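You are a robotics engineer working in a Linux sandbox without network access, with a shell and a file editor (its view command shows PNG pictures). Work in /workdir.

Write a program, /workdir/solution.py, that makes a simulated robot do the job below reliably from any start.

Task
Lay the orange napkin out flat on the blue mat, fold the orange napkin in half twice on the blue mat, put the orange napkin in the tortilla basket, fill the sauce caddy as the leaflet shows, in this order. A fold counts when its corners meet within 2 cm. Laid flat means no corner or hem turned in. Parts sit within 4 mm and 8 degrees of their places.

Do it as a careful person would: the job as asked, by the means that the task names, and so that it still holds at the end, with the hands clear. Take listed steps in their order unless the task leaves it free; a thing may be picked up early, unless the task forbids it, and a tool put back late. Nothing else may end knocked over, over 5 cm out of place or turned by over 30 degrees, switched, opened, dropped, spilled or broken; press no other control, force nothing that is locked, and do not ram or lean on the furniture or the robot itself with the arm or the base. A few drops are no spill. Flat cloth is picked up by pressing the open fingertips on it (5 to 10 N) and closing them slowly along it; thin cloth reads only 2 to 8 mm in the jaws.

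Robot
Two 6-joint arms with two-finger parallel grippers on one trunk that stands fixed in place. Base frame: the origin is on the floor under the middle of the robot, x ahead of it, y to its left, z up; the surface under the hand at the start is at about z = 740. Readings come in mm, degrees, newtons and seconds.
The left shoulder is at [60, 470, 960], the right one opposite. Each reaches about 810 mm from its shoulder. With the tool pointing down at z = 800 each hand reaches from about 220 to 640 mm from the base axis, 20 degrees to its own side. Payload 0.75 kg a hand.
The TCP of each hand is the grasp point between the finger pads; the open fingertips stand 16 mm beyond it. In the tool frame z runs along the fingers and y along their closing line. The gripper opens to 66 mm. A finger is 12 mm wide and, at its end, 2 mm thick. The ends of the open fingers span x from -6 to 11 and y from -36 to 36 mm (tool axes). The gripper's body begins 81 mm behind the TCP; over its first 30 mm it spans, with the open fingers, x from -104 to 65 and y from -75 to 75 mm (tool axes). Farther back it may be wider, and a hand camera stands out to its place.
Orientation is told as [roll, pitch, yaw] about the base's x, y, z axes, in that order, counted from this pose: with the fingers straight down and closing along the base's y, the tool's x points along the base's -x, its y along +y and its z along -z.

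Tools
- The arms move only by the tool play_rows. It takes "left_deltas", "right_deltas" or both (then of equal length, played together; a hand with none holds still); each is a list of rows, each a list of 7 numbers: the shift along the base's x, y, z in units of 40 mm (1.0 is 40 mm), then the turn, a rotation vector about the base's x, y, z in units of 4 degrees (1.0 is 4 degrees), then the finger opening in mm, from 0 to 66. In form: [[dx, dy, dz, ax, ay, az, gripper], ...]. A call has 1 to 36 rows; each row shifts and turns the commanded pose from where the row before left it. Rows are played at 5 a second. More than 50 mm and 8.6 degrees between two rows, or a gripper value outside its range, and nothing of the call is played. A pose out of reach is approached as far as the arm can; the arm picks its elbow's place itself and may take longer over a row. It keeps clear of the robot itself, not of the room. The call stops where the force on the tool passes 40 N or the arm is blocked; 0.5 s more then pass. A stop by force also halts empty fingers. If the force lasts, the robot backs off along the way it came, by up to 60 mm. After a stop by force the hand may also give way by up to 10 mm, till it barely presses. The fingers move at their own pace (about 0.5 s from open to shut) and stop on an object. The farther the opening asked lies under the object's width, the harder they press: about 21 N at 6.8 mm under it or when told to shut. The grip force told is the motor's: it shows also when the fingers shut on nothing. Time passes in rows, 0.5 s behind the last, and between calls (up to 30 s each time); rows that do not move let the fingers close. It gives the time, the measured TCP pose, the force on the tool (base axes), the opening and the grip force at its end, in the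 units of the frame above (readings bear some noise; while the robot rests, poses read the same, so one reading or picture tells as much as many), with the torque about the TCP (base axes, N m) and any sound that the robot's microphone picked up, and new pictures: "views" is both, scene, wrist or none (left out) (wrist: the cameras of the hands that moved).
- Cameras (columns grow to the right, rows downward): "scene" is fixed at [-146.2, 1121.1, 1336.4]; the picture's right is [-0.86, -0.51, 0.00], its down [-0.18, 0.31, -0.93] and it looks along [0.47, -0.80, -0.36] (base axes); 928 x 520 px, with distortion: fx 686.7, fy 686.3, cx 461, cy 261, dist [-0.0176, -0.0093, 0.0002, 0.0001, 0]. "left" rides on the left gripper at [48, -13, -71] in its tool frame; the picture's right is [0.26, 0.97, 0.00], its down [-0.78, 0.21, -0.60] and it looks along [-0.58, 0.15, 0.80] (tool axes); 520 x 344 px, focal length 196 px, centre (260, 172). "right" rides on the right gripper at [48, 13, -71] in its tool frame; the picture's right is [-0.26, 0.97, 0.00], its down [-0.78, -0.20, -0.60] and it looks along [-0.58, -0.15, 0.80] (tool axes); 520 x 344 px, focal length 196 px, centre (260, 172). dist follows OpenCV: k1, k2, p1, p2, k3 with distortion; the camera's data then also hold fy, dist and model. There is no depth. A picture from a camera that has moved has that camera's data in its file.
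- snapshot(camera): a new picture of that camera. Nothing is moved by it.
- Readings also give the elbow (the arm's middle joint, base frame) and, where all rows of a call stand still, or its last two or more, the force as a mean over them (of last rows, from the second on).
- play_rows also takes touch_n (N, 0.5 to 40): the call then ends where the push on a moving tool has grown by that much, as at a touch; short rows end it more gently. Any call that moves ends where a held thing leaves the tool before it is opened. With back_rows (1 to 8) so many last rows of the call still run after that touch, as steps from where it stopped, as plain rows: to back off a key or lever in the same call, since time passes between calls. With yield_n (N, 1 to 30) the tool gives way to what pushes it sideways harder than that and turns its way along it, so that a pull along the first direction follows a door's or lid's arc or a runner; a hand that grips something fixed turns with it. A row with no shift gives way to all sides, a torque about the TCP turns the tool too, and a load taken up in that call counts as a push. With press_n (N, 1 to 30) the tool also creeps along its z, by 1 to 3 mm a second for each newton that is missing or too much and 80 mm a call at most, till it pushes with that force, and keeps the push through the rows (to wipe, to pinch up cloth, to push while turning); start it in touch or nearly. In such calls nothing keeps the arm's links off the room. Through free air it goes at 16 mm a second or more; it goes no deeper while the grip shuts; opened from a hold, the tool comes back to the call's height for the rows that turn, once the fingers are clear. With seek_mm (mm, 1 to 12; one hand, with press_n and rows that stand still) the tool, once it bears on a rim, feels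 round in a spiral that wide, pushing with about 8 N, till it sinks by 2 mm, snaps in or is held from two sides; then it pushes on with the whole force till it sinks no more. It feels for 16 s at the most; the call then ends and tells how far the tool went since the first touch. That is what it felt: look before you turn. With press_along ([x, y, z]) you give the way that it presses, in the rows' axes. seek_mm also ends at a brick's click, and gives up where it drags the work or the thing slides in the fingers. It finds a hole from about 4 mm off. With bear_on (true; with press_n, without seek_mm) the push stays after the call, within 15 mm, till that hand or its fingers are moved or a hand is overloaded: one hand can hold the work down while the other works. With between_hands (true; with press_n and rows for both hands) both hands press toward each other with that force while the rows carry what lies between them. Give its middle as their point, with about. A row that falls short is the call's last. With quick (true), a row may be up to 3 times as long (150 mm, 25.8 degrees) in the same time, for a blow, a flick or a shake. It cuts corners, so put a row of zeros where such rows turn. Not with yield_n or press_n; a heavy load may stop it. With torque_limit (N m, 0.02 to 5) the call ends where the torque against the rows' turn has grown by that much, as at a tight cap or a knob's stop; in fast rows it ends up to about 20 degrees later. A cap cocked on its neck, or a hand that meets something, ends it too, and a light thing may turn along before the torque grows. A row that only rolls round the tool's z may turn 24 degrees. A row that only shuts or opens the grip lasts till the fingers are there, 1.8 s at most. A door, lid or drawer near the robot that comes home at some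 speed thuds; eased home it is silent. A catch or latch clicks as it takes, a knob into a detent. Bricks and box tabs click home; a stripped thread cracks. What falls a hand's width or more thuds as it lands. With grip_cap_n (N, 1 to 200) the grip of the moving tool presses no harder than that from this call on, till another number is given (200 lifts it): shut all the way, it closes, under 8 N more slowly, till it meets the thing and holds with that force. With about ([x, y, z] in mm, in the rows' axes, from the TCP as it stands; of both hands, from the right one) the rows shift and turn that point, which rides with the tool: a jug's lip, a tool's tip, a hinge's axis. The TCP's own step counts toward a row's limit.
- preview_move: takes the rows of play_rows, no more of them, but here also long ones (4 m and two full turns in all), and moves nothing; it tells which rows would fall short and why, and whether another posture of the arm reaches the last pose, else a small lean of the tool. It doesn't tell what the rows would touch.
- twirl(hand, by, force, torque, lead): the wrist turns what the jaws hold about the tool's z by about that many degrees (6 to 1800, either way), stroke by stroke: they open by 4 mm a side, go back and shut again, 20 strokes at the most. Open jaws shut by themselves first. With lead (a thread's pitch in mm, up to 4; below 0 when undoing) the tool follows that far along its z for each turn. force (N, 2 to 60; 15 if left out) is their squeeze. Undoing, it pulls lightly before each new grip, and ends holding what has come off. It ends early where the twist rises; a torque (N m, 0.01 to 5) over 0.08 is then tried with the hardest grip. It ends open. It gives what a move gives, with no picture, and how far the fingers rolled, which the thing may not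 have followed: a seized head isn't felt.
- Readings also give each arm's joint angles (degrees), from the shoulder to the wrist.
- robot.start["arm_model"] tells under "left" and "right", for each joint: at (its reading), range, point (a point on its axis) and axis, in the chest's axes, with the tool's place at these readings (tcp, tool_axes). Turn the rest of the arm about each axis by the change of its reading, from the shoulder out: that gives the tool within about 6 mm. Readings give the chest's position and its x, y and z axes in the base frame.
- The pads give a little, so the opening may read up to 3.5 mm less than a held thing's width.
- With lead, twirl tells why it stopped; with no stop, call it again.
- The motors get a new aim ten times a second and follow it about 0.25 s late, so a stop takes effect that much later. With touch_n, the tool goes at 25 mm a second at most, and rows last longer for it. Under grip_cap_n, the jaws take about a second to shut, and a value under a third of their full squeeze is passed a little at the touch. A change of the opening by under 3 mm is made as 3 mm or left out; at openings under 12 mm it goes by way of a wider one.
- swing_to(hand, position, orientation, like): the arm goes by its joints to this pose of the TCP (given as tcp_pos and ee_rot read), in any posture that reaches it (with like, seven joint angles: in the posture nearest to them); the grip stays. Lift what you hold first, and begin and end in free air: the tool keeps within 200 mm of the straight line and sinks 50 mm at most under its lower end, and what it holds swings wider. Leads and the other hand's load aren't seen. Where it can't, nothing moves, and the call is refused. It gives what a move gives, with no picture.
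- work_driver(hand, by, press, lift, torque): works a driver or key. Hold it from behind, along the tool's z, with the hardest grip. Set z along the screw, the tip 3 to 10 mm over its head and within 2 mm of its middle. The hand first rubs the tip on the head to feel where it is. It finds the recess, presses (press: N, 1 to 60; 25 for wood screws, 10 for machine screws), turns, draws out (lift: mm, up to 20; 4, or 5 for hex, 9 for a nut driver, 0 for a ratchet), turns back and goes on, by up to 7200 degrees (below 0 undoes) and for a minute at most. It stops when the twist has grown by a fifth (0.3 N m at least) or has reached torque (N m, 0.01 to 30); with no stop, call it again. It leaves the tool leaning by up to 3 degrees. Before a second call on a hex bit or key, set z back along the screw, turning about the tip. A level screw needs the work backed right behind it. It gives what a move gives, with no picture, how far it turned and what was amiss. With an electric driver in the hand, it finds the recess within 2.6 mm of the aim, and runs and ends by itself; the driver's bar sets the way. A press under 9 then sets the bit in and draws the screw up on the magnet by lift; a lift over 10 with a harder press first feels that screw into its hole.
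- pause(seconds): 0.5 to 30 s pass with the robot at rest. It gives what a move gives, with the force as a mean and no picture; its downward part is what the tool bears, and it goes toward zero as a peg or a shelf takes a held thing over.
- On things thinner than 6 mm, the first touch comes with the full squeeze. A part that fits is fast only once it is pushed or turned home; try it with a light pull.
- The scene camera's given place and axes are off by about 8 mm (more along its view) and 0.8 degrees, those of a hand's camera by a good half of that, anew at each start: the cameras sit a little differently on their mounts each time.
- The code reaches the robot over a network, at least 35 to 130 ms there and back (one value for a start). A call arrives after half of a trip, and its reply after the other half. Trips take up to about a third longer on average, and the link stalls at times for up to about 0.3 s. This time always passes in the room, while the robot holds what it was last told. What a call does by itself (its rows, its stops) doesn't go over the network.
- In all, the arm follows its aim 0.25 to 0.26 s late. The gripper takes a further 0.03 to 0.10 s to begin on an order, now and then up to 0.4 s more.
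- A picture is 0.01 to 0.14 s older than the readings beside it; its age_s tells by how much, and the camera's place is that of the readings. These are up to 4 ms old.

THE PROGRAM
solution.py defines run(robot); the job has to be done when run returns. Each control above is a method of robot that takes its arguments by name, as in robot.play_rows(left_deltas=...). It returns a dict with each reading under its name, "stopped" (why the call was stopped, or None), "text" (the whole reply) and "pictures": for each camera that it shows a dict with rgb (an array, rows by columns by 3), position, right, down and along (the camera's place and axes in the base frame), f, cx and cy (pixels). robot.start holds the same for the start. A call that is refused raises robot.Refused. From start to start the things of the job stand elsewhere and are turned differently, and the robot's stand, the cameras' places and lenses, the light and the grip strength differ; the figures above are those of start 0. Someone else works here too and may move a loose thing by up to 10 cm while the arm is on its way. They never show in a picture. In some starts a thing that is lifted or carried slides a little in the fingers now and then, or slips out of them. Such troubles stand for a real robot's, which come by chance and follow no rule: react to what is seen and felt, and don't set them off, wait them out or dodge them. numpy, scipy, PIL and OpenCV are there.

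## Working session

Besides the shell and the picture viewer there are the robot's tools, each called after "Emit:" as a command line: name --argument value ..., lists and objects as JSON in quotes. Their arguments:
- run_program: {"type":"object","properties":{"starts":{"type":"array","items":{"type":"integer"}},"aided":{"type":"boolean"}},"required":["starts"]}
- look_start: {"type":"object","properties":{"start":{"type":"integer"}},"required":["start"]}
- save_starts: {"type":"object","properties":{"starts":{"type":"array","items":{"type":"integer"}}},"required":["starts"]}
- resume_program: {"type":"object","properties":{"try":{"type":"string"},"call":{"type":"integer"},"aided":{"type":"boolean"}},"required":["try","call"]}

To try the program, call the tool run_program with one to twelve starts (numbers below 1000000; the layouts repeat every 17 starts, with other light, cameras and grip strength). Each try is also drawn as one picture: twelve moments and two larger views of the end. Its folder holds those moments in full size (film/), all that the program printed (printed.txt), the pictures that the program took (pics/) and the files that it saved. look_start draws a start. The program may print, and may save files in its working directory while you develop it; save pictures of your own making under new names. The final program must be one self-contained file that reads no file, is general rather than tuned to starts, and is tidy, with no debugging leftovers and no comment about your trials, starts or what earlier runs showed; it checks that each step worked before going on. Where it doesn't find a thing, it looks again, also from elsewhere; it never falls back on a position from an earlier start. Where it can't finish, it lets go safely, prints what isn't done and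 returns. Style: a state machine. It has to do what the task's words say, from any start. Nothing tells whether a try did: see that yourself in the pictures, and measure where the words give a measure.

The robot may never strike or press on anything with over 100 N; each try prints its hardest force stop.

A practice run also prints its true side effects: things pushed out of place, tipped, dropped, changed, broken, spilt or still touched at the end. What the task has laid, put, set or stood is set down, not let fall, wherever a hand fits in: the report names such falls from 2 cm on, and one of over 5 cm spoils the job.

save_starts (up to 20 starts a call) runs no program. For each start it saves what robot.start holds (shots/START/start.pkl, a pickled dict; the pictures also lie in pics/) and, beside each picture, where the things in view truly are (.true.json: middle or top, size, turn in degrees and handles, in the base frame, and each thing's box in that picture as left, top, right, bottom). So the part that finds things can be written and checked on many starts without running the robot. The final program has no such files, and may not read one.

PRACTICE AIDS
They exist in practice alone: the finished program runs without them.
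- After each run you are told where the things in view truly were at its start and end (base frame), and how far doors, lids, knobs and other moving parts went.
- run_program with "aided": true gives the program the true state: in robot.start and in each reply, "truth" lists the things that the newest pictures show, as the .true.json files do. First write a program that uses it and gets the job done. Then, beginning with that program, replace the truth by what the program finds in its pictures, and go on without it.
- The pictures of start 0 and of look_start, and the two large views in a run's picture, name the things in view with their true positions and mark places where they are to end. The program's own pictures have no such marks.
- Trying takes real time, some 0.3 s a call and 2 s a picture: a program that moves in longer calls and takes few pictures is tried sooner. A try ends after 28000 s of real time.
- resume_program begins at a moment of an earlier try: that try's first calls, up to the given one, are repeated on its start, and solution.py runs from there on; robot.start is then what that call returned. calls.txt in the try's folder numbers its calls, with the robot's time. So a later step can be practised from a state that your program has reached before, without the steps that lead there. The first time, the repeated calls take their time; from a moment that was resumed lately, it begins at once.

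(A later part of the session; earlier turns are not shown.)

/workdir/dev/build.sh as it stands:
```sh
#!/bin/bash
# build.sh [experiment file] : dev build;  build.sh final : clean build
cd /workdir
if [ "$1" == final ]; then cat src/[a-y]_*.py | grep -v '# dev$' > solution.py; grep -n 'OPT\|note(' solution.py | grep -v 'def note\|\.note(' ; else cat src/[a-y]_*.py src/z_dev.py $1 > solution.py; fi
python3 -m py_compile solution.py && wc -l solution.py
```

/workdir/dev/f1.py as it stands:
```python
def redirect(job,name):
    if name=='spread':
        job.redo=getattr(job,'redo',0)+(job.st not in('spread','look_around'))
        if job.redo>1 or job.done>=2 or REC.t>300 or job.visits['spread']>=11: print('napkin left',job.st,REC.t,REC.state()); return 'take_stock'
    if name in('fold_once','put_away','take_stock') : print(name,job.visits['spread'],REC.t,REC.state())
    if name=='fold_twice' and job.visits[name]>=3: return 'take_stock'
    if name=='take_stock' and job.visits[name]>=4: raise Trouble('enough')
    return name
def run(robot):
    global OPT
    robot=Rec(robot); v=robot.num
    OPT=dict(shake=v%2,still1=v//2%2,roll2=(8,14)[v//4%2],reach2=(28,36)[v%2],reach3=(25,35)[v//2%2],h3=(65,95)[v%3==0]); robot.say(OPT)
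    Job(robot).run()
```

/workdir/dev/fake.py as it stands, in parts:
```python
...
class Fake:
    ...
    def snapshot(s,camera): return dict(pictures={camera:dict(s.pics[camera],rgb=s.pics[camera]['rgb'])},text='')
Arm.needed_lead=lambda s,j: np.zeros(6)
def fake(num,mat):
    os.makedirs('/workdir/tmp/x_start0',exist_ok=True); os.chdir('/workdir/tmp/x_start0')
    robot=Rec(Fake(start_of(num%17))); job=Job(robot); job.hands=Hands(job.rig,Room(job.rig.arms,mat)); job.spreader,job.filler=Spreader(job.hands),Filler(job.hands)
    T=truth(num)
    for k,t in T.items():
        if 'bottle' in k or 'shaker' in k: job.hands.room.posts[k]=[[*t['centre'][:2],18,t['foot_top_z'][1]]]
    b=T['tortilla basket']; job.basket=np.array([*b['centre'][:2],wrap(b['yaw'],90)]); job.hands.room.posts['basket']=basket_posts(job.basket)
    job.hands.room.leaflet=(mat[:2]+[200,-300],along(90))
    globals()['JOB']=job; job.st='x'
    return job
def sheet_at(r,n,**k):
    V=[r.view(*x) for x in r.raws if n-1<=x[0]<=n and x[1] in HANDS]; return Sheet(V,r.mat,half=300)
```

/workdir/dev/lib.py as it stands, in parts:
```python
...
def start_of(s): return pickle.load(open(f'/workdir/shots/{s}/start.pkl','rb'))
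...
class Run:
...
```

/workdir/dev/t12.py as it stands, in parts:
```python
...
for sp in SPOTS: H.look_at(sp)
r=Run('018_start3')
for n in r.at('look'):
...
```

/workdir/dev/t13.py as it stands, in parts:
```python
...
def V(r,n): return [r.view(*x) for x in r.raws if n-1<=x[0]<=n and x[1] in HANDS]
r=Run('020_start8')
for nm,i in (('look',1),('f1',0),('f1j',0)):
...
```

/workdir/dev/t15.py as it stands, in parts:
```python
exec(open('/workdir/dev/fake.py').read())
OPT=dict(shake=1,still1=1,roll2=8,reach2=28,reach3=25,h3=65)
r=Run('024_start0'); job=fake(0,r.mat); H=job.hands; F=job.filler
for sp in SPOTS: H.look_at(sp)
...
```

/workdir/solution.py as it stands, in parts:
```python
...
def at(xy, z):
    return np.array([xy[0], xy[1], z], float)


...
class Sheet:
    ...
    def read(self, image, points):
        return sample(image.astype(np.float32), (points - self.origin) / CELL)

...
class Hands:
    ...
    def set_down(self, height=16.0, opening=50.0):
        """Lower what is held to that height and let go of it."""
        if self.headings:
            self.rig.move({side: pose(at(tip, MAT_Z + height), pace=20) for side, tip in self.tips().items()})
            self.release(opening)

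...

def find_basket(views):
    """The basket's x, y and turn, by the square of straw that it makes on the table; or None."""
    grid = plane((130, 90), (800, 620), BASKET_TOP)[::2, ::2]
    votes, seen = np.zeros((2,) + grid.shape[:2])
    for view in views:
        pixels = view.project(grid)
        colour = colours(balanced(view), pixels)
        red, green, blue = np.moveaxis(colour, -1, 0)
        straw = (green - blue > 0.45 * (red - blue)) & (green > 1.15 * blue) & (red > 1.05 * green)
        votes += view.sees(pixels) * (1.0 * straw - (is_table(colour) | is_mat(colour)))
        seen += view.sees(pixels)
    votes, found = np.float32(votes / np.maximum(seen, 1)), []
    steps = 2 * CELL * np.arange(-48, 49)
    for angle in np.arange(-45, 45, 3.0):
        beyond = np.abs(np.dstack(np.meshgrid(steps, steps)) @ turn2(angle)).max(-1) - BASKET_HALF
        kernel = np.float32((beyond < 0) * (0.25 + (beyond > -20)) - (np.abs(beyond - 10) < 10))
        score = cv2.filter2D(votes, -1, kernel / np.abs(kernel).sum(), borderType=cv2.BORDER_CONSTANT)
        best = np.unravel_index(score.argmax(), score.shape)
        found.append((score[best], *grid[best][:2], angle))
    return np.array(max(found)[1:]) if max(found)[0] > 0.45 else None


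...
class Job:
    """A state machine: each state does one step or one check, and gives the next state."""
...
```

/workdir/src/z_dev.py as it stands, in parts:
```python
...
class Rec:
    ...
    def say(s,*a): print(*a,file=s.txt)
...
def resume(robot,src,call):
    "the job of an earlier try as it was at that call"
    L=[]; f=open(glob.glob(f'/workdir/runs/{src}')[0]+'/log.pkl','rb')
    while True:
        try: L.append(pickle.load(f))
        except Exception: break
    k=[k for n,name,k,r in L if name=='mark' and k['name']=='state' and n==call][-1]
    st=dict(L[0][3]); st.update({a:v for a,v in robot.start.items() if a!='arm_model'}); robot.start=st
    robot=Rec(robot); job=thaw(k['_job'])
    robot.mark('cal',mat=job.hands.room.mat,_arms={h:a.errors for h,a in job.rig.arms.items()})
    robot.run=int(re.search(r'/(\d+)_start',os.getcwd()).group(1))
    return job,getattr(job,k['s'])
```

Emit:
run_program --starts '[20,21,22,23,24,25,26,27,28,29,30,31]' --aided true

```text
start 20: the program crashed; ended at 0 s after 0 calls; force stops 0; side effects: none; picture: runs/025_start20/film.png
truly, at the start (base frame, mm): orange napkin middle [608.0, 341.0, 755.0], its own corners [[545.0, 407.0, 753.0], [573.0, 300.0, 742.0], [632.0, 326.0, 776.0], [664.0, 443.0, 741.0]], 30% lying open; blue mat top [435.0, -25.0, 742.0], turned -90.0 degrees; tortilla basket top [381.0, 372.0, 745.0], turned -80.0 degrees; sauce caddy middle [553.0, -352.0, 770.0], turned 159.0 degrees; red sauce bottle middle [340.0, -475.0, 801.0], turned 148.0 degrees; green sauce bottle middle [444.0, -530.0, 801.0], turned -116.0 degrees; yellow sauce bottle middle [399.0, -369.0, 801.0], turned -98.0 degrees; salt shaker middle [322.0, -407.0, 774.0], turned -176.0 degrees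; pepper shaker middle [357.0, -552.0, 774.0], turned -170.0 degrees; chili shaker middle [324.0, -325.0, 774.0], turned -133.0 degrees
truly, at the end (base frame, mm): orange napkin middle [608.0, 341.0, 755.0], its own corners [[545.0, 407.0, 753.0], [573.0, 300.0, 742.0], [632.0, 326.0, 776.0], [664.0, 443.0, 741.0]], 30% lying open; blue mat top [435.0, -25.0, 742.0], turned -90.0 degrees; tortilla basket top [381.0, 372.0, 745.0], turned -80.0 degrees; sauce caddy middle [553.0, -352.0, 770.0], turned 159.0 degrees; red sauce bottle middle [340.0, -475.0, 801.0], turned 148.0 degrees; green sauce bottle middle [444.0, -530.0, 801.0], turned -116.0 degrees; yellow sauce bottle middle [399.0, -369.0, 801.0], turned -98.0 degrees; salt shaker middle [322.0, -407.0, 774.0], turned -176.0 degrees; pepper shaker middle [357.0, -552.0, 774.0], turned -170.0 degrees; chili shaker middle [324.0, -325.0, 774.0], turned -133.0 degrees
Traceback (most recent call last):
  File "solution.py", line 2326, in run
    Job(robot).run()
    ~~~~~~~~~~~~~~^^
  File "solution.py", line 2079, in run
    state = enter(self, state)  # dev
  File "solution.py", line 2282, in enter
    note('state',s=name,n=REC.n,t=REC.t,_job=zlib.compress(b.getvalue(),1))
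    ~~~~^^^^^^^^^^^^^^^^^^^^^^^^^^^^^^^^^^^^^^^^^^^^^^^^^^^^^^^^^^^^^^^^^^^
  File "solution.py", line 2266, in note
    def note(name,**k): REC.mark(name,**k)
                        ~~~~~~~~^^^^^^^^^^
TypeError: Rec.mark() got multiple values for argument 's'

start 21: the program crashed; ended at 0 s after 0 calls; force stops 0; side effects: none; picture: runs/025_start21/film.png
truly, at the start (base frame, mm): orange napkin middle [628.0, 335.0, 756.0], its own corners [[582.0, 427.0, 751.0], [574.0, 306.0, 741.0], [659.0, 315.0, 768.0], [690.0, 407.0, 741.0]], 29% lying open; blue mat top [435.0, -25.0, 742.0], turned -90.0 degrees; tortilla basket top [395.0, 329.0, 745.0], turned -85.0 degrees; sauce caddy middle [588.0, -372.0, 770.0], turned 93.0 degrees; red sauce bottle middle [245.0, -315.0, 801.0], turned -98.0 degrees; green sauce bottle middle [287.0, -498.0, 801.0], turned 110.0 degrees; yellow sauce bottle middle [373.0, -406.0, 801.0], turned -167.0 degrees; salt shaker middle [387.0, -318.0, 774.0], turned 5.0 degrees; pepper shaker middle [408.0, -506.0, 774.0], turned 126.0 degrees; chili shaker middle [289.0, -431.0, 774.0], turned 150.0 degrees; tortilla basket middle [395.0, 329.0, 757.0], turned -85.0 degrees
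truly, at the end (base frame, mm): orange napkin middle [628.0, 335.0, 756.0], its own corners [[582.0, 427.0, 751.0], [574.0, 306.0, 741.0], [659.0, 315.0, 768.0], [690.0, 407.0, 741.0]], 29% lying open; blue mat top [435.0, -25.0, 742.0], turned -90.0 degrees; tortilla basket top [395.0, 329.0, 745.0], turned -85.0 degrees; sauce caddy middle [588.0, -372.0, 770.0], turned 93.0 degrees; red sauce bottle middle [245.0, -315.0, 801.0], turned -98.0 degrees; green sauce bottle middle [287.0, -498.0, 801.0], turned 110.0 degrees; yellow sauce bottle middle [373.0, -406.0, 801.0], turned -167.0 degrees; salt shaker middle [387.0, -318.0, 774.0], turned 5.0 degrees; pepper shaker middle [408.0, -506.0, 774.0], turned 126.0 degrees; chili shaker middle [289.0, -431.0, 774.0], turned 150.0 degrees; tortilla basket middle [395.0, 329.0, 757.0], turned -85.0 degrees
Traceback (most recent call last):
  File "solution.py", line 2326, in run
    Job(robot).run()
    ~~~~~~~~~~~~~~^^
  File "solution.py", line 2079, in run
    state = enter(self, state)  # dev
  File "solution.py", line 2282, in enter
    note('state',s=name,n=REC.n,t=REC.t,_job=zlib.compress(b.getvalue(),1))
    ~~~~^^^^^^^^^^^^^^^^^^^^^^^^^^^^^^^^^^^^^^^^^^^^^^^^^^^^^^^^^^^^^^^^^^^
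  File "solution.py", line 2266, in note
    def note(name,**k): REC.mark(name,**k)
                        ~~~~~~~~^^^^^^^^^^
TypeError: Rec.mark() got multiple values for argument 's'

start 22: the program crashed; ended at 0 s after 0 calls; force stops 0; side effects: none; picture: runs/025_start22/film.png
truly, at the start (base frame, mm): orange napkin middle [660.0, 346.0, 754.0], its own corners [[591.0, 413.0, 753.0], [617.0, 298.0, 742.0], [687.0, 347.0, 767.0], [697.0, 459.0, 741.0]], 31% lying open; blue mat top [435.0, -25.0, 742.0], turned -90.0 degrees; tortilla basket top [377.0, 340.0, 745.0], turned -77.0 degrees; sauce caddy middle [558.0, -382.0, 770.0], turned -143.0 degrees; red sauce bottle middle [395.0, -304.0, 801.0], turned -168.0 degrees; green sauce bottle middle [258.0, -438.0, 801.0], turned -55.0 degrees; yellow sauce bottle middle [274.0, -525.0, 801.0], turned -81.0 degrees; salt shaker middle [265.0, -368.0, 774.0], turned -20.0 degrees; pepper shaker middle [398.0, -387.0, 774.0], turned 160.0 degrees; chili shaker middle [303.0, -277.0, 774.0], turned -26.0 degrees; tortilla basket middle [377.0, 340.0, 757.0], turned -77.0 degrees
truly, at the end (base frame, mm): orange napkin middle [660.0, 346.0, 754.0], its own corners [[591.0, 413.0, 753.0], [617.0, 298.0, 742.0], [687.0, 347.0, 767.0], [697.0, 459.0, 741.0]], 31% lying open; blue mat top [435.0, -25.0, 742.0], turned -90.0 degrees; tortilla basket top [377.0, 340.0, 745.0], turned -77.0 degrees; sauce caddy middle [558.0, -382.0, 770.0], turned -143.0 degrees; red sauce bottle middle [395.0, -304.0, 801.0], turned -168.0 degrees; green sauce bottle middle [258.0, -438.0, 801.0], turned -55.0 degrees; yellow sauce bottle middle [274.0, -525.0, 801.0], turned -81.0 degrees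; salt shaker middle [265.0, -368.0, 774.0], turned -20.0 degrees; pepper shaker middle [398.0, -387.0, 774.0], turned 160.0 degrees; chili shaker middle [303.0, -277.0, 774.0], turned -26.0 degrees; tortilla basket middle [377.0, 340.0, 757.0], turned -77.0 degrees
Traceback (most recent call last):
  File "solution.py", line 2326, in run
    Job(robot).run()
    ~~~~~~~~~~~~~~^^
  File "solution.py", line 2079, in run
    state = enter(self, state)  # dev
  File "solution.py", line 2282, in enter
    note('state',s=name,n=REC.n,t=REC.t,_job=zlib.compress(b.getvalue(),1))
    ~~~~^^^^^^^^^^^^^^^^^^^^^^^^^^^^^^^^^^^^^^^^^^^^^^^^^^^^^^^^^^^^^^^^^^^
  File "solution.py", line 2266, in note
    def note(name,**k): REC.mark(name,**k)
                        ~~~~~~~~^^^^^^^^^^
TypeError: Rec.mark() got multiple values for argument 's'

start 23: the program crashed; ended at 0 s after 0 calls; force stops 0; side effects: none; picture: runs/025_start23/film.png
truly, at the start (base frame, mm): orange napkin middle [645.0, 225.0, 755.0], its own corners [[578.0, 315.0, 753.0], [599.0, 180.0, 742.0], [637.0, 208.0, 782.0], [689.0, 306.0, 741.0]], 29% lying open; blue mat top [485.0, -75.0, 742.0], turned -90.0 degrees; tortilla basket top [398.0, 312.0, 745.0], turned -95.0 degrees; sauce caddy middle [629.0, -454.0, 770.0], turned 124.0 degrees; red sauce bottle middle [420.0, -589.0, 801.0], turned -160.0 degrees; green sauce bottle middle [484.0, -305.0, 801.0], turned -82.0 degrees; yellow sauce bottle middle [411.0, -353.0, 801.0], turned 119.0 degrees; salt shaker middle [334.0, -353.0, 774.0], turned 61.0 degrees; pepper shaker middle [440.0, -418.0, 774.0], turned -76.0 degrees; chili shaker middle [363.0, -436.0, 774.0], turned -93.0 degrees; tortilla basket middle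 [398.0, 312.0, 757.0], turned -95.0 degrees
truly, at the end (base frame, mm): orange napkin middle [645.0, 225.0, 755.0], its own corners [[578.0, 315.0, 753.0], [599.0, 180.0, 742.0], [637.0, 208.0, 782.0], [689.0, 306.0, 741.0]], 29% lying open; blue mat top [485.0, -75.0, 742.0], turned -90.0 degrees; tortilla basket top [398.0, 312.0, 745.0], turned -95.0 degrees; sauce caddy middle [629.0, -454.0, 770.0], turned 124.0 degrees; red sauce bottle middle [420.0, -589.0, 801.0], turned -160.0 degrees; green sauce bottle middle [484.0, -305.0, 801.0], turned -82.0 degrees; yellow sauce bottle middle [411.0, -353.0, 801.0], turned 119.0 degrees; salt shaker middle [334.0, -353.0, 774.0], turned 61.0 degrees; pepper shaker middle [440.0, -418.0, 774.0], turned -76.0 degrees; chili shaker middle [363.0, -436.0, 774.0], turned -93.0 degrees; tortilla basket middle [398.0, 312.0, 757.0], turned -95.0 degrees
Traceback (most recent call last):
  File "solution.py", line 2326, in run
    Job(robot).run()
    ~~~~~~~~~~~~~~^^
  File "solution.py", line 2079, in run
    state = enter(self, state)  # dev
  File "solution.py", line 2282, in enter
    note('state',s=name,n=REC.n,t=REC.t,_job=zlib.compress(b.getvalue(),1))
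    ~~~~^^^^^^^^^^^^^^^^^^^^^^^^^^^^^^^^^^^^^^^^^^^^^^^^^^^^^^^^^^^^^^^^^^^
  File "solution.py", line 2266, in note
    def note(name,**k): REC.mark(name,**k)
                        ~~~~~~~~^^^^^^^^^^
TypeError: Rec.mark() got multiple values for argument 's'

start 24: the program crashed; ended at 0 s after 0 calls; force stops 0; side effects: none; picture: runs/025_start24/film.png
truly, at the start (base frame, mm): orange napkin middle [664.0, 321.0, 757.0], its own corners [[572.0, 371.0, 752.0], [631.0, 256.0, 742.0], [662.0, 281.0, 772.0], [686.0, 397.0, 741.0]], 29% lying open; blue mat top [485.0, -75.0, 742.0], turned -90.0 degrees; tortilla basket top [396.0, 308.0, 745.0], turned -89.0 degrees; sauce caddy middle [626.0, -377.0, 771.0], turned 51.0 degrees; red sauce bottle middle [320.0, -448.0, 801.0], turned -134.0 degrees; green sauce bottle middle [533.0, -607.0, 801.0], turned 72.0 degrees; yellow sauce bottle middle [419.0, -385.0, 801.0], turned -6.0 degrees; salt shaker middle [372.0, -513.0, 774.0], turned -80.0 degrees; pepper shaker middle [424.0, -324.0, 774.0], turned -47.0 degrees; chili shaker middle [330.0, -320.0, 774.0], turned -116.0 degrees; tortilla basket middle [396.0, 308.0, 757.0], turned -89.0 degrees
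truly, at the end (base frame, mm): orange napkin middle [664.0, 321.0, 757.0], its own corners [[572.0, 371.0, 752.0], [631.0, 256.0, 742.0], [662.0, 281.0, 772.0], [686.0, 397.0, 741.0]], 29% lying open; blue mat top [485.0, -75.0, 742.0], turned -90.0 degrees; tortilla basket top [396.0, 308.0, 745.0], turned -89.0 degrees; sauce caddy middle [626.0, -377.0, 771.0], turned 51.0 degrees; red sauce bottle middle [320.0, -448.0, 801.0], turned -134.0 degrees; green sauce bottle middle [533.0, -607.0, 801.0], turned 72.0 degrees; yellow sauce bottle middle [419.0, -385.0, 801.0], turned -6.0 degrees; salt shaker middle [372.0, -513.0, 774.0], turned -80.0 degrees; pepper shaker middle [424.0, -324.0, 774.0], turned -47.0 degrees; chili shaker middle [330.0, -320.0, 774.0], turned -116.0 degrees; tortilla basket middle [396.0, 308.0, 757.0], turned -89.0 degrees
Traceback (most recent call last):
  File "solution.py", line 2326, in run
    Job(robot).run()
    ~~~~~~~~~~~~~~^^
  File "solution.py", line 2079, in run
    state = enter(self, state)  # dev
  File "solution.py", line 2282, in enter
    note('state',s=name,n=REC.n,t=REC.t,_job=zlib.compress(b.getvalue(),1))
    ~~~~^^^^^^^^^^^^^^^^^^^^^^^^^^^^^^^^^^^^^^^^^^^^^^^^^^^^^^^^^^^^^^^^^^^
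  File "solution.py", line 2266, in note
    def note(name,**k): REC.mark(name,**k)
                        ~~~~~~~~^^^^^^^^^^
TypeError: Rec.mark() got multiple values for argument 's'

start 25: the program crashed; ended at 0 s after 0 calls; force stops 0; side effects: none; picture: runs/025_start25/film.png
truly, at the start (base frame, mm): orange napkin middle [626.0, 364.0, 756.0], its own corners [[557.0, 454.0, 742.0], [585.0, 319.0, 742.0], [622.0, 336.0, 773.0], [665.0, 454.0, 741.0]], 30% lying open; blue mat top [435.0, -25.0, 742.0], turned -90.0 degrees; tortilla basket top [368.0, 312.0, 745.0], turned -91.0 degrees; sauce caddy middle [560.0, -482.0, 770.0], turned -28.0 degrees; red sauce bottle middle [383.0, -451.0, 801.0], turned -119.0 degrees; green sauce bottle middle [457.0, -310.0, 801.0], turned 29.0 degrees; yellow sauce bottle middle [313.0, -526.0, 801.0], turned 104.0 degrees; salt shaker middle [339.0, -305.0, 774.0], turned -1.0 degrees; pepper shaker middle [377.0, -372.0, 774.0], turned -42.0 degrees; chili shaker middle [278.0, -416.0, 774.0], turned 71.0 degrees; tortilla basket middle [368.0, 312.0, 757.0], turned -91.0 degrees
truly, at the end (base frame, mm): orange napkin middle [626.0, 364.0, 756.0], its own corners [[557.0, 454.0, 742.0], [585.0, 319.0, 742.0], [622.0, 336.0, 773.0], [665.0, 454.0, 741.0]], 30% lying open; blue mat top [435.0, -25.0, 742.0], turned -90.0 degrees; tortilla basket top [368.0, 312.0, 745.0], turned -91.0 degrees; sauce caddy middle [560.0, -482.0, 770.0], turned -28.0 degrees; red sauce bottle middle [383.0, -451.0, 801.0], turned -119.0 degrees; green sauce bottle middle [457.0, -310.0, 801.0], turned 29.0 degrees; yellow sauce bottle middle [313.0, -526.0, 801.0], turned 104.0 degrees; salt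 shaker middle [339.0, -305.0, 774.0], turned -1.0 degrees; pepper shaker middle [377.0, -372.0, 774.0], turned -42.0 degrees; chili shaker middle [278.0, -416.0, 774.0], turned 71.0 degrees; tortilla basket middle [368.0, 312.0, 757.0], turned -91.0 degrees
Traceback (most recent call last):
  File "solution.py", line 2326, in run
    Job(robot).run()
    ~~~~~~~~~~~~~~^^
  File "solution.py", line 2079, in run
    state = enter(self, state)  # dev
  File "solution.py", line 2282, in enter
    note('state',s=name,n=REC.n,t=REC.t,_job=zlib.compress(b.getvalue(),1))
    ~~~~^^^^^^^^^^^^^^^^^^^^^^^^^^^^^^^^^^^^^^^^^^^^^^^^^^^^^^^^^^^^^^^^^^^
  File "solution.py", line 2266, in note
    def note(name,**k): REC.mark(name,**k)
                        ~~~~~~~~^^^^^^^^^^
TypeError: Rec.mark() got multiple values for argument 's'

start 26: the program crashed; ended at 0 s after 0 calls; force stops 0; side effects: none; picture: runs/025_start26/film.png
truly, at the start (base frame, mm): orange napkin middle [587.0, 296.0, 753.0], its own corners [[525.0, 366.0, 755.0], [542.0, 254.0, 742.0], [633.0, 287.0, 770.0], [664.0, 394.0, 741.0]], 32% lying open; blue mat top [435.0, -25.0, 742.0], turned -90.0 degrees; tortilla basket top [365.0, 345.0, 745.0], turned -99.0 degrees; sauce caddy middle [468.0, -459.0, 770.0], turned -111.0 degrees; red sauce bottle middle [327.0, -444.0, 801.0], turned -94.0 degrees; green sauce bottle middle [504.0, -286.0, 801.0], turned -124.0 degrees; yellow sauce bottle middle [268.0, -276.0, 801.0], turned -46.0 degrees; salt shaker middle [249.0, -380.0, 774.0], turned -177.0 degrees; pepper shaker middle [261.0, -466.0, 774.0], turned 154.0 degrees; chili shaker middle [319.0, -373.0, 774.0], turned -65.0 degrees; tortilla basket middle [365.0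, 345.0, 757.0], turned -99.0 degrees
truly, at the end (base frame, mm): orange napkin middle [587.0, 296.0, 753.0], its own corners [[525.0, 366.0, 755.0], [542.0, 254.0, 742.0], [633.0, 287.0, 770.0], [664.0, 394.0, 741.0]], 32% lying open; blue mat top [435.0, -25.0, 742.0], turned -90.0 degrees; tortilla basket top [365.0, 345.0, 745.0], turned -99.0 degrees; sauce caddy middle [468.0, -459.0, 770.0], turned -111.0 degrees; red sauce bottle middle [327.0, -444.0, 801.0], turned -94.0 degrees; green sauce bottle middle [504.0, -286.0, 801.0], turned -124.0 degrees; yellow sauce bottle middle [268.0, -276.0, 801.0], turned -46.0 degrees; salt shaker middle [249.0, -380.0, 774.0], turned -177.0 degrees; pepper shaker middle [261.0, -466.0, 774.0], turned 154.0 degrees; chili shaker middle [319.0, -373.0, 774.0], turned -65.0 degrees; tortilla basket middle [365.0, 345.0, 757.0], turned -99.0 degrees
Traceback (most recent call last):
  File "solution.py", line 2326, in run
    Job(robot).run()
    ~~~~~~~~~~~~~~^^
  File "solution.py", line 2079, in run
    state = enter(self, state)  # dev
  File "solution.py", line 2282, in enter
    note('state',s=name,n=REC.n,t=REC.t,_job=zlib.compress(b.getvalue(),1))
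    ~~~~^^^^^^^^^^^^^^^^^^^^^^^^^^^^^^^^^^^^^^^^^^^^^^^^^^^^^^^^^^^^^^^^^^^
  File "solution.py", line 2266, in note
    def note(name,**k): REC.mark(name,**k)
                        ~~~~~~~~^^^^^^^^^^
TypeError: Rec.mark() got multiple values for argument 's'

start 27: the program crashed; ended at 0 s after 0 calls; force stops 0; side effects: none; picture: runs/025_start27/film.png
truly, at the start (base frame, mm): orange napkin middle [626.0, 282.0, 756.0], its own corners [[609.0, 392.0, 742.0], [561.0, 264.0, 742.0], [653.0, 257.0, 768.0], [707.0, 330.0, 741.0]], 31% lying open; blue mat top [435.0, -25.0, 742.0], turned -90.0 degrees; tortilla basket top [374.0, 339.0, 745.0], turned -101.0 degrees; sauce caddy middle [555.0, -408.0, 770.0], turned 6.0 degrees; red sauce bottle middle [336.0, -434.0, 801.0], turned -9.0 degrees; green sauce bottle middle [418.0, -577.0, 801.0], turned -168.0 degrees; yellow sauce bottle middle [394.0, -421.0, 801.0], turned 99.0 degrees; salt shaker middle [277.0, -450.0, 774.0], turned 87.0 degrees; pepper shaker middle [315.0, -328.0, 774.0], turned -46.0 degrees; chili shaker middle [484.0, -298.0, 774.0], turned 98.0 degrees; tortilla basket middle [374.0, 339.0, 757.0], turned -101.0 degrees
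truly, at the end (base frame, mm): orange napkin middle [626.0, 282.0, 756.0], its own corners [[609.0, 392.0, 742.0], [561.0, 264.0, 742.0], [653.0, 257.0, 768.0], [707.0, 330.0, 741.0]], 31% lying open; blue mat top [435.0, -25.0, 742.0], turned -90.0 degrees; tortilla basket top [374.0, 339.0, 745.0], turned -101.0 degrees; sauce caddy middle [555.0, -408.0, 770.0], turned 6.0 degrees; red sauce bottle middle [336.0, -434.0, 801.0], turned -9.0 degrees; green sauce bottle middle [418.0, -577.0, 801.0], turned -168.0 degrees; yellow sauce bottle middle [394.0, -421.0, 801.0], turned 99.0 degrees; salt shaker middle [277.0, -450.0, 774.0], turned 87.0 degrees; pepper shaker middle [315.0, -328.0, 774.0], turned -46.0 degrees; chili shaker middle [484.0, -298.0, 774.0], turned 98.0 degrees; tortilla basket middle [374.0, 339.0, 757.0], turned -101.0 degrees
Traceback (most recent call last):
  File "solution.py", line 2326, in run
    Job(robot).run()
    ~~~~~~~~~~~~~~^^
  File "solution.py", line 2079, in run
    state = enter(self, state)  # dev
  File "solution.py", line 2282, in enter
    note('state',s=name,n=REC.n,t=REC.t,_job=zlib.compress(b.getvalue(),1))
    ~~~~^^^^^^^^^^^^^^^^^^^^^^^^^^^^^^^^^^^^^^^^^^^^^^^^^^^^^^^^^^^^^^^^^^^
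  File "solution.py", line 2266, in note
    def note(name,**k): REC.mark(name,**k)
                        ~~~~~~~~^^^^^^^^^^
TypeError: Rec.mark() got multiple values for argument 's'

start 28: the program crashed; ended at 0 s after 0 calls; force stops 0; side effects: none; picture: runs/025_start28/film.png
truly, at the start (base frame, mm): orange napkin middle [651.0, 311.0, 755.0], its own corners [[594.0, 389.0, 755.0], [611.0, 269.0, 741.0], [699.0, 312.0, 763.0], [711.0, 398.0, 741.0]], 27% lying open; blue mat top [435.0, -25.0, 742.0], turned -90.0 degrees; tortilla basket top [374.0, 365.0, 745.0], turned -81.0 degrees; sauce caddy middle [595.0, -357.0, 770.0], turned -95.0 degrees; red sauce bottle middle [401.0, -395.0, 801.0], turned -176.0 degrees; green sauce bottle middle [366.0, -308.0, 801.0], turned -139.0 degrees; yellow sauce bottle middle [256.0, -374.0, 801.0], turned -155.0 degrees; salt shaker middle [277.0, -299.0, 774.0], turned 17.0 degrees; pepper shaker middle [335.0, -379.0, 774.0], turned -110.0 degrees; chili shaker middle [433.0, -541.0, 774.0], turned -46.0 degrees; tortilla basket middle [374.0, 365.0, 757.0], turned -81.0 degrees
truly, at the end (base frame, mm): orange napkin middle [651.0, 311.0, 755.0], its own corners [[594.0, 389.0, 755.0], [611.0, 269.0, 741.0], [699.0, 312.0, 763.0], [711.0, 398.0, 741.0]], 27% lying open; blue mat top [435.0, -25.0, 742.0], turned -90.0 degrees; tortilla basket top [374.0, 365.0, 745.0], turned -81.0 degrees; sauce caddy middle [595.0, -357.0, 770.0], turned -95.0 degrees; red sauce bottle middle [401.0, -395.0, 801.0], turned -176.0 degrees; green sauce bottle middle [366.0, -308.0, 801.0], turned -139.0 degrees; yellow sauce bottle middle [256.0, -374.0, 801.0], turned -155.0 degrees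; salt shaker middle [277.0, -299.0, 774.0], turned 17.0 degrees; pepper shaker middle [335.0, -379.0, 774.0], turned -110.0 degrees; chili shaker middle [433.0, -541.0, 774.0], turned -46.0 degrees; tortilla basket middle [374.0, 365.0, 757.0], turned -81.0 degrees
Traceback (most recent call last):
  File "solution.py", line 2326, in run
    Job(robot).run()
    ~~~~~~~~~~~~~~^^
  File "solution.py", line 2079, in run
    state = enter(self, state)  # dev
  File "solution.py", line 2282, in enter
    note('state',s=name,n=REC.n,t=REC.t,_job=zlib.compress(b.getvalue(),1))
    ~~~~^^^^^^^^^^^^^^^^^^^^^^^^^^^^^^^^^^^^^^^^^^^^^^^^^^^^^^^^^^^^^^^^^^^
  File "solution.py", line 2266, in note
    def note(name,**k): REC.mark(name,**k)
                        ~~~~~~~~^^^^^^^^^^
TypeError: Rec.mark() got multiple values for argument 's'

start 29: the program crashed; ended at 0 s after 0 calls; force stops 0; side effects: none; picture: runs/025_start29/film.png
truly, at the start (base frame, mm): orange napkin middle [648.0, 243.0, 757.0], its own corners [[565.0, 309.0, 742.0], [608.0, 185.0, 742.0], [637.0, 211.0, 775.0], [667.0, 330.0, 741.0]], 29% lying open; blue mat top [435.0, -75.0, 742.0], turned -90.0 degrees; tortilla basket top [369.0, 320.0, 745.0], turned -89.0 degrees; sauce caddy middle [554.0, -383.0, 770.0], turned -92.0 degrees; red sauce bottle middle [349.0, -354.0, 801.0], turned -96.0 degrees; green sauce bottle middle [413.0, -381.0, 801.0], turned -107.0 degrees; yellow sauce bottle middle [279.0, -361.0, 801.0], turned 68.0 degrees; salt shaker middle [412.0, -527.0, 774.0], turned 87.0 degrees; pepper shaker middle [313.0, -468.0, 774.0], turned -8.0 degrees; chili shaker middle [286.0, -298.0, 774.0], turned -164.0 degrees; tortilla basket middle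 [369.0, 320.0, 757.0], turned -89.0 degrees; sauce caddy leaflet middle [763.0, -178.0, 873.0], turned -93.0 degrees
truly, at the end (base frame, mm): orange napkin middle [648.0, 243.0, 757.0], its own corners [[565.0, 309.0, 742.0], [608.0, 185.0, 742.0], [637.0, 211.0, 775.0], [667.0, 330.0, 741.0]], 29% lying open; blue mat top [435.0, -75.0, 742.0], turned -90.0 degrees; tortilla basket top [369.0, 320.0, 745.0], turned -89.0 degrees; sauce caddy middle [554.0, -383.0, 770.0], turned -92.0 degrees; red sauce bottle middle [349.0, -354.0, 801.0], turned -96.0 degrees; green sauce bottle middle [413.0, -381.0, 801.0], turned -107.0 degrees; yellow sauce bottle middle [279.0, -361.0, 801.0], turned 68.0 degrees; salt shaker middle [412.0, -527.0, 774.0], turned 87.0 degrees; pepper shaker middle [313.0, -468.0, 774.0], turned -8.0 degrees; chili shaker middle [286.0, -298.0, 774.0], turned -164.0 degrees; tortilla basket middle [369.0, 320.0, 757.0], turned -89.0 degrees; sauce caddy leaflet middle [763.0, -178.0, 873.0], turned -93.0 degrees
Traceback (most recent call last):
  File "solution.py", line 2326, in run
    Job(robot).run()
    ~~~~~~~~~~~~~~^^
  File "solution.py", line 2079, in run
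    state = enter(self, state)  # dev
  File "solution.py", line 2282, in enter
    note('state',s=name,n=REC.n,t=REC.t,_job=zlib.compress(b.getvalue(),1))
    ~~~~^^^^^^^^^^^^^^^^^^^^^^^^^^^^^^^^^^^^^^^^^^^^^^^^^^^^^^^^^^^^^^^^^^^
  File "solution.py", line 2266, in note
    def note(name,**k): REC.mark(name,**k)
                        ~~~~~~~~^^^^^^^^^^
TypeError: Rec.mark() got multiple values for argument 's'

start 30: the program crashed; ended at 0 s after 0 calls; force stops 0; side effects: none; picture: runs/025_start30/film.png
truly, at the start (base frame, mm): orange napkin middle [631.0, 324.0, 757.0], its own corners [[590.0, 429.0, 741.0], [584.0, 293.0, 741.0], [693.0, 325.0, 758.0], [682.0, 424.0, 741.0]], 31% lying open; blue mat top [435.0, -25.0, 742.0], turned -90.0 degrees; tortilla basket top [373.0, 314.0, 745.0], turned -86.0 degrees; sauce caddy middle [564.0, -359.0, 770.0], turned -5.0 degrees; red sauce bottle middle [361.0, -541.0, 801.0], turned -160.0 degrees; green sauce bottle middle [345.0, -349.0, 801.0], turned 97.0 degrees; yellow sauce bottle middle [272.0, -303.0, 801.0], turned 92.0 degrees; salt shaker middle [433.0, -493.0, 774.0], turned 40.0 degrees; pepper shaker middle [279.0, -420.0, 774.0], turned 88.0 degrees; chili shaker middle [411.0, -324.0, 774.0], turned 88.0 degrees; tortilla basket middle [373.0, 314.0, 757.0], turned -86.0 degrees; sauce caddy leaflet middle [780.0, -271.0, 873.0], turned -90.0 degrees
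truly, at the end (base frame, mm): orange napkin middle [631.0, 324.0, 757.0], its own corners [[590.0, 429.0, 741.0], [584.0, 293.0, 741.0], [693.0, 325.0, 758.0], [682.0, 424.0, 741.0]], 31% lying open; blue mat top [435.0, -25.0, 742.0], turned -90.0 degrees; tortilla basket top [373.0, 314.0, 745.0], turned -86.0 degrees; sauce caddy middle [564.0, -359.0, 770.0], turned -5.0 degrees; red sauce bottle middle [361.0, -541.0, 801.0], turned -160.0 degrees; green sauce bottle middle [345.0, -349.0, 801.0], turned 97.0 degrees; yellow sauce bottle middle [272.0, -303.0, 801.0], turned 92.0 degrees; salt shaker middle [433.0, -493.0, 774.0], turned 40.0 degrees; pepper shaker middle [279.0, -420.0, 774.0], turned 88.0 degrees; chili shaker middle [411.0, -324.0, 774.0], turned 88.0 degrees; tortilla basket middle [373.0, 314.0, 757.0], turned -86.0 degrees; sauce caddy leaflet middle [780.0, -271.0, 873.0], turned -90.0 degrees
Traceback (most recent call last):
  File "solution.py", line 2326, in run
    Job(robot).run()
    ~~~~~~~~~~~~~~^^
  File "solution.py", line 2079, in run
    state = enter(self, state)  # dev
  File "solution.py", line 2282, in enter
    note('state',s=name,n=REC.n,t=REC.t,_job=zlib.compress(b.getvalue(),1))
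    ~~~~^^^^^^^^^^^^^^^^^^^^^^^^^^^^^^^^^^^^^^^^^^^^^^^^^^^^^^^^^^^^^^^^^^^
  File "solution.py", line 2266, in note
    def note(name,**k): REC.mark(name,**k)
                        ~~~~~~~~^^^^^^^^^^
TypeError: Rec.mark() got multiple values for argument 's'

start 31: the program crashed; ended at 0 s after 0 calls; force stops 0; side effects: none; picture: runs/025_start31/film.png
truly, at the start (base frame, mm): orange napkin middle [622.0, 322.0, 756.0], its own corners [[569.0, 413.0, 745.0], [580.0, 281.0, 742.0], [669.0, 308.0, 773.0], [667.0, 412.0, 741.0]], 31% lying open; blue mat top [435.0, -25.0, 742.0], turned -90.0 degrees; tortilla basket top [397.0, 309.0, 745.0], turned -87.0 degrees; sauce caddy middle [605.0, -408.0, 770.0], turned -80.0 degrees; red sauce bottle middle [401.0, -324.0, 801.0], turned 94.0 degrees; green sauce bottle middle [449.0, -409.0, 801.0], turned -45.0 degrees; yellow sauce bottle middle [478.0, -518.0, 801.0], turned 147.0 degrees; salt shaker middle [392.0, -569.0, 774.0], turned 9.0 degrees; pepper shaker middle [386.0, -476.0, 774.0], turned -60.0 degrees; chili shaker middle [346.0, -308.0, 774.0], turned -84.0 degrees; tortilla basket middle [397.0, 309.0, 757.0], turned -87.0 degrees
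truly, at the end (base frame, mm): orange napkin middle [622.0, 322.0, 756.0], its own corners [[569.0, 413.0, 745.0], [580.0, 281.0, 742.0], [669.0, 308.0, 773.0], [667.0, 412.0, 741.0]], 31% lying open; blue mat top [435.0, -25.0, 742.0], turned -90.0 degrees; tortilla basket top [397.0, 309.0, 745.0], turned -87.0 degrees; sauce caddy middle [605.0, -408.0, 770.0], turned -80.0 degrees; red sauce bottle middle [401.0, -324.0, 801.0], turned 94.0 degrees; green sauce bottle middle [449.0, -409.0, 801.0], turned -45.0 degrees; yellow sauce bottle middle [478.0, -518.0, 801.0], turned 147.0 degrees; salt shaker middle [392.0, -569.0, 774.0], turned 9.0 degrees; pepper shaker middle [386.0, -476.0, 774.0], turned -60.0 degrees; chili shaker middle [346.0, -308.0, 774.0], turned -84.0 degrees; tortilla basket middle [397.0, 309.0, 757.0], turned -87.0 degrees
Traceback (most recent call last):
  File "solution.py", line 2326, in run
    Job(robot).run()
    ~~~~~~~~~~~~~~^^
  File "solution.py", line 2079, in run
    state = enter(self, state)  # dev
  File "solution.py", line 2282, in enter
    note('state',s=name,n=REC.n,t=REC.t,_job=zlib.compress(b.getvalue(),1))
    ~~~~^^^^^^^^^^^^^^^^^^^^^^^^^^^^^^^^^^^^^^^^^^^^^^^^^^^^^^^^^^^^^^^^^^^
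  File "solution.py", line 2266, in note
    def note(name,**k): REC.mark(name,**k)
                        ~~~~~~~~^^^^^^^^^^
TypeError: Rec.mark() got multiple values for argument 's'
```

```bash
cd /workdir; rm -rf runs/025_*; sed -i "s/note('state',s=name/note('state',to=name/; s/getattr(job,k\['s'\])/getattr(job,k['to'])/" src/z_dev.py
cat > dev/smoke.py <<'EOF'
"runs the built solution.py on a stand-in robot that shows the calibration pictures of a real try"
import runpy,os,sys
src=open('/workdir/dev/fake.py').read(); exec(src.replace("Arm.needed_lead=","_x="))
r=Run('024_start0'); G=runpy.run_path('/workdir/solution.py'); g=G['run'].__globals__
os.makedirs('/workdir/tmp/x_start0',exist_ok=True); os.chdir('/workdir/tmp/x_start0')
REC=type('X',(),{'say':lambda *a:None})()
rob=Fake(start_of(0)); rob.least=1.5; sv=g['survey']; g['survey']=lambda rig,lift=0:r.mat
r2=Run('020_start8'); S=[sheet_at(Run('018_start3'),Run('018_start3').at('look')[1]),sheet_at(r2,r2.at('look')[1]),sheet_at(r2,r2.at('f1')[0])]
def own(sh):
    o=g['Sheet'].__new__(g['Sheet']); o.__dict__.update(sh.__dict__); return o
om=g['Job'].on_mat; it=iter(S+[S[-1]]*999)
def on_mat(job): om(job); job.napkin=own(next(it)); return job.napkin
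g['Job'].on_mat=on_mat; g['find_basket']=lambda v:np.array([370,330,5.]); g['Job'].LIMITS.update(spread=4,take_stock=2)
g['Spreader'].well_placed=lambda s,sh:True
G['run'](rob); print('smoke ok',rob.t)
EOF
python3 - <<'EOF'
s=open('/workdir/dev/f1.py').read().replace('''    Job(robot).run()
''','''    job=Job(robot)
    try: job.run()
    except Exception:
        robot.say(traceback.format_exc()); print('CRASH',traceback.format_exc()[-300:])
        if job.done<3 and job.hands: job.hands.set_down(); job.run(job.take_stock)
''')
open('/workdir/dev/f1.py','w').write(s)
EOF
dev/build.sh dev/f1.py; time python3 dev/smoke.py; grep "== state" tmp/x_start0/dev.txt | cut -d' ' -f3 | tr '\n' ' '
```

```text
2330 solution.py
fold_once 2 38.7 
Stopped: too many tries at 'spread'. Not done: lay the napkin out flat; fold the napkin in half twice; put the napkin in the basket; fill the sauce caddy.
smoke ok 149.59999999999994
to=calibrate to=look_around to=spread to=spread to=fold_once to=check_halved to=check_halved to=check_halved to=fold_twice to=check_folded to=spread to=spread to=spread 
real	0m8.221s
user	0m8.167s
sys	0m0.272s
```

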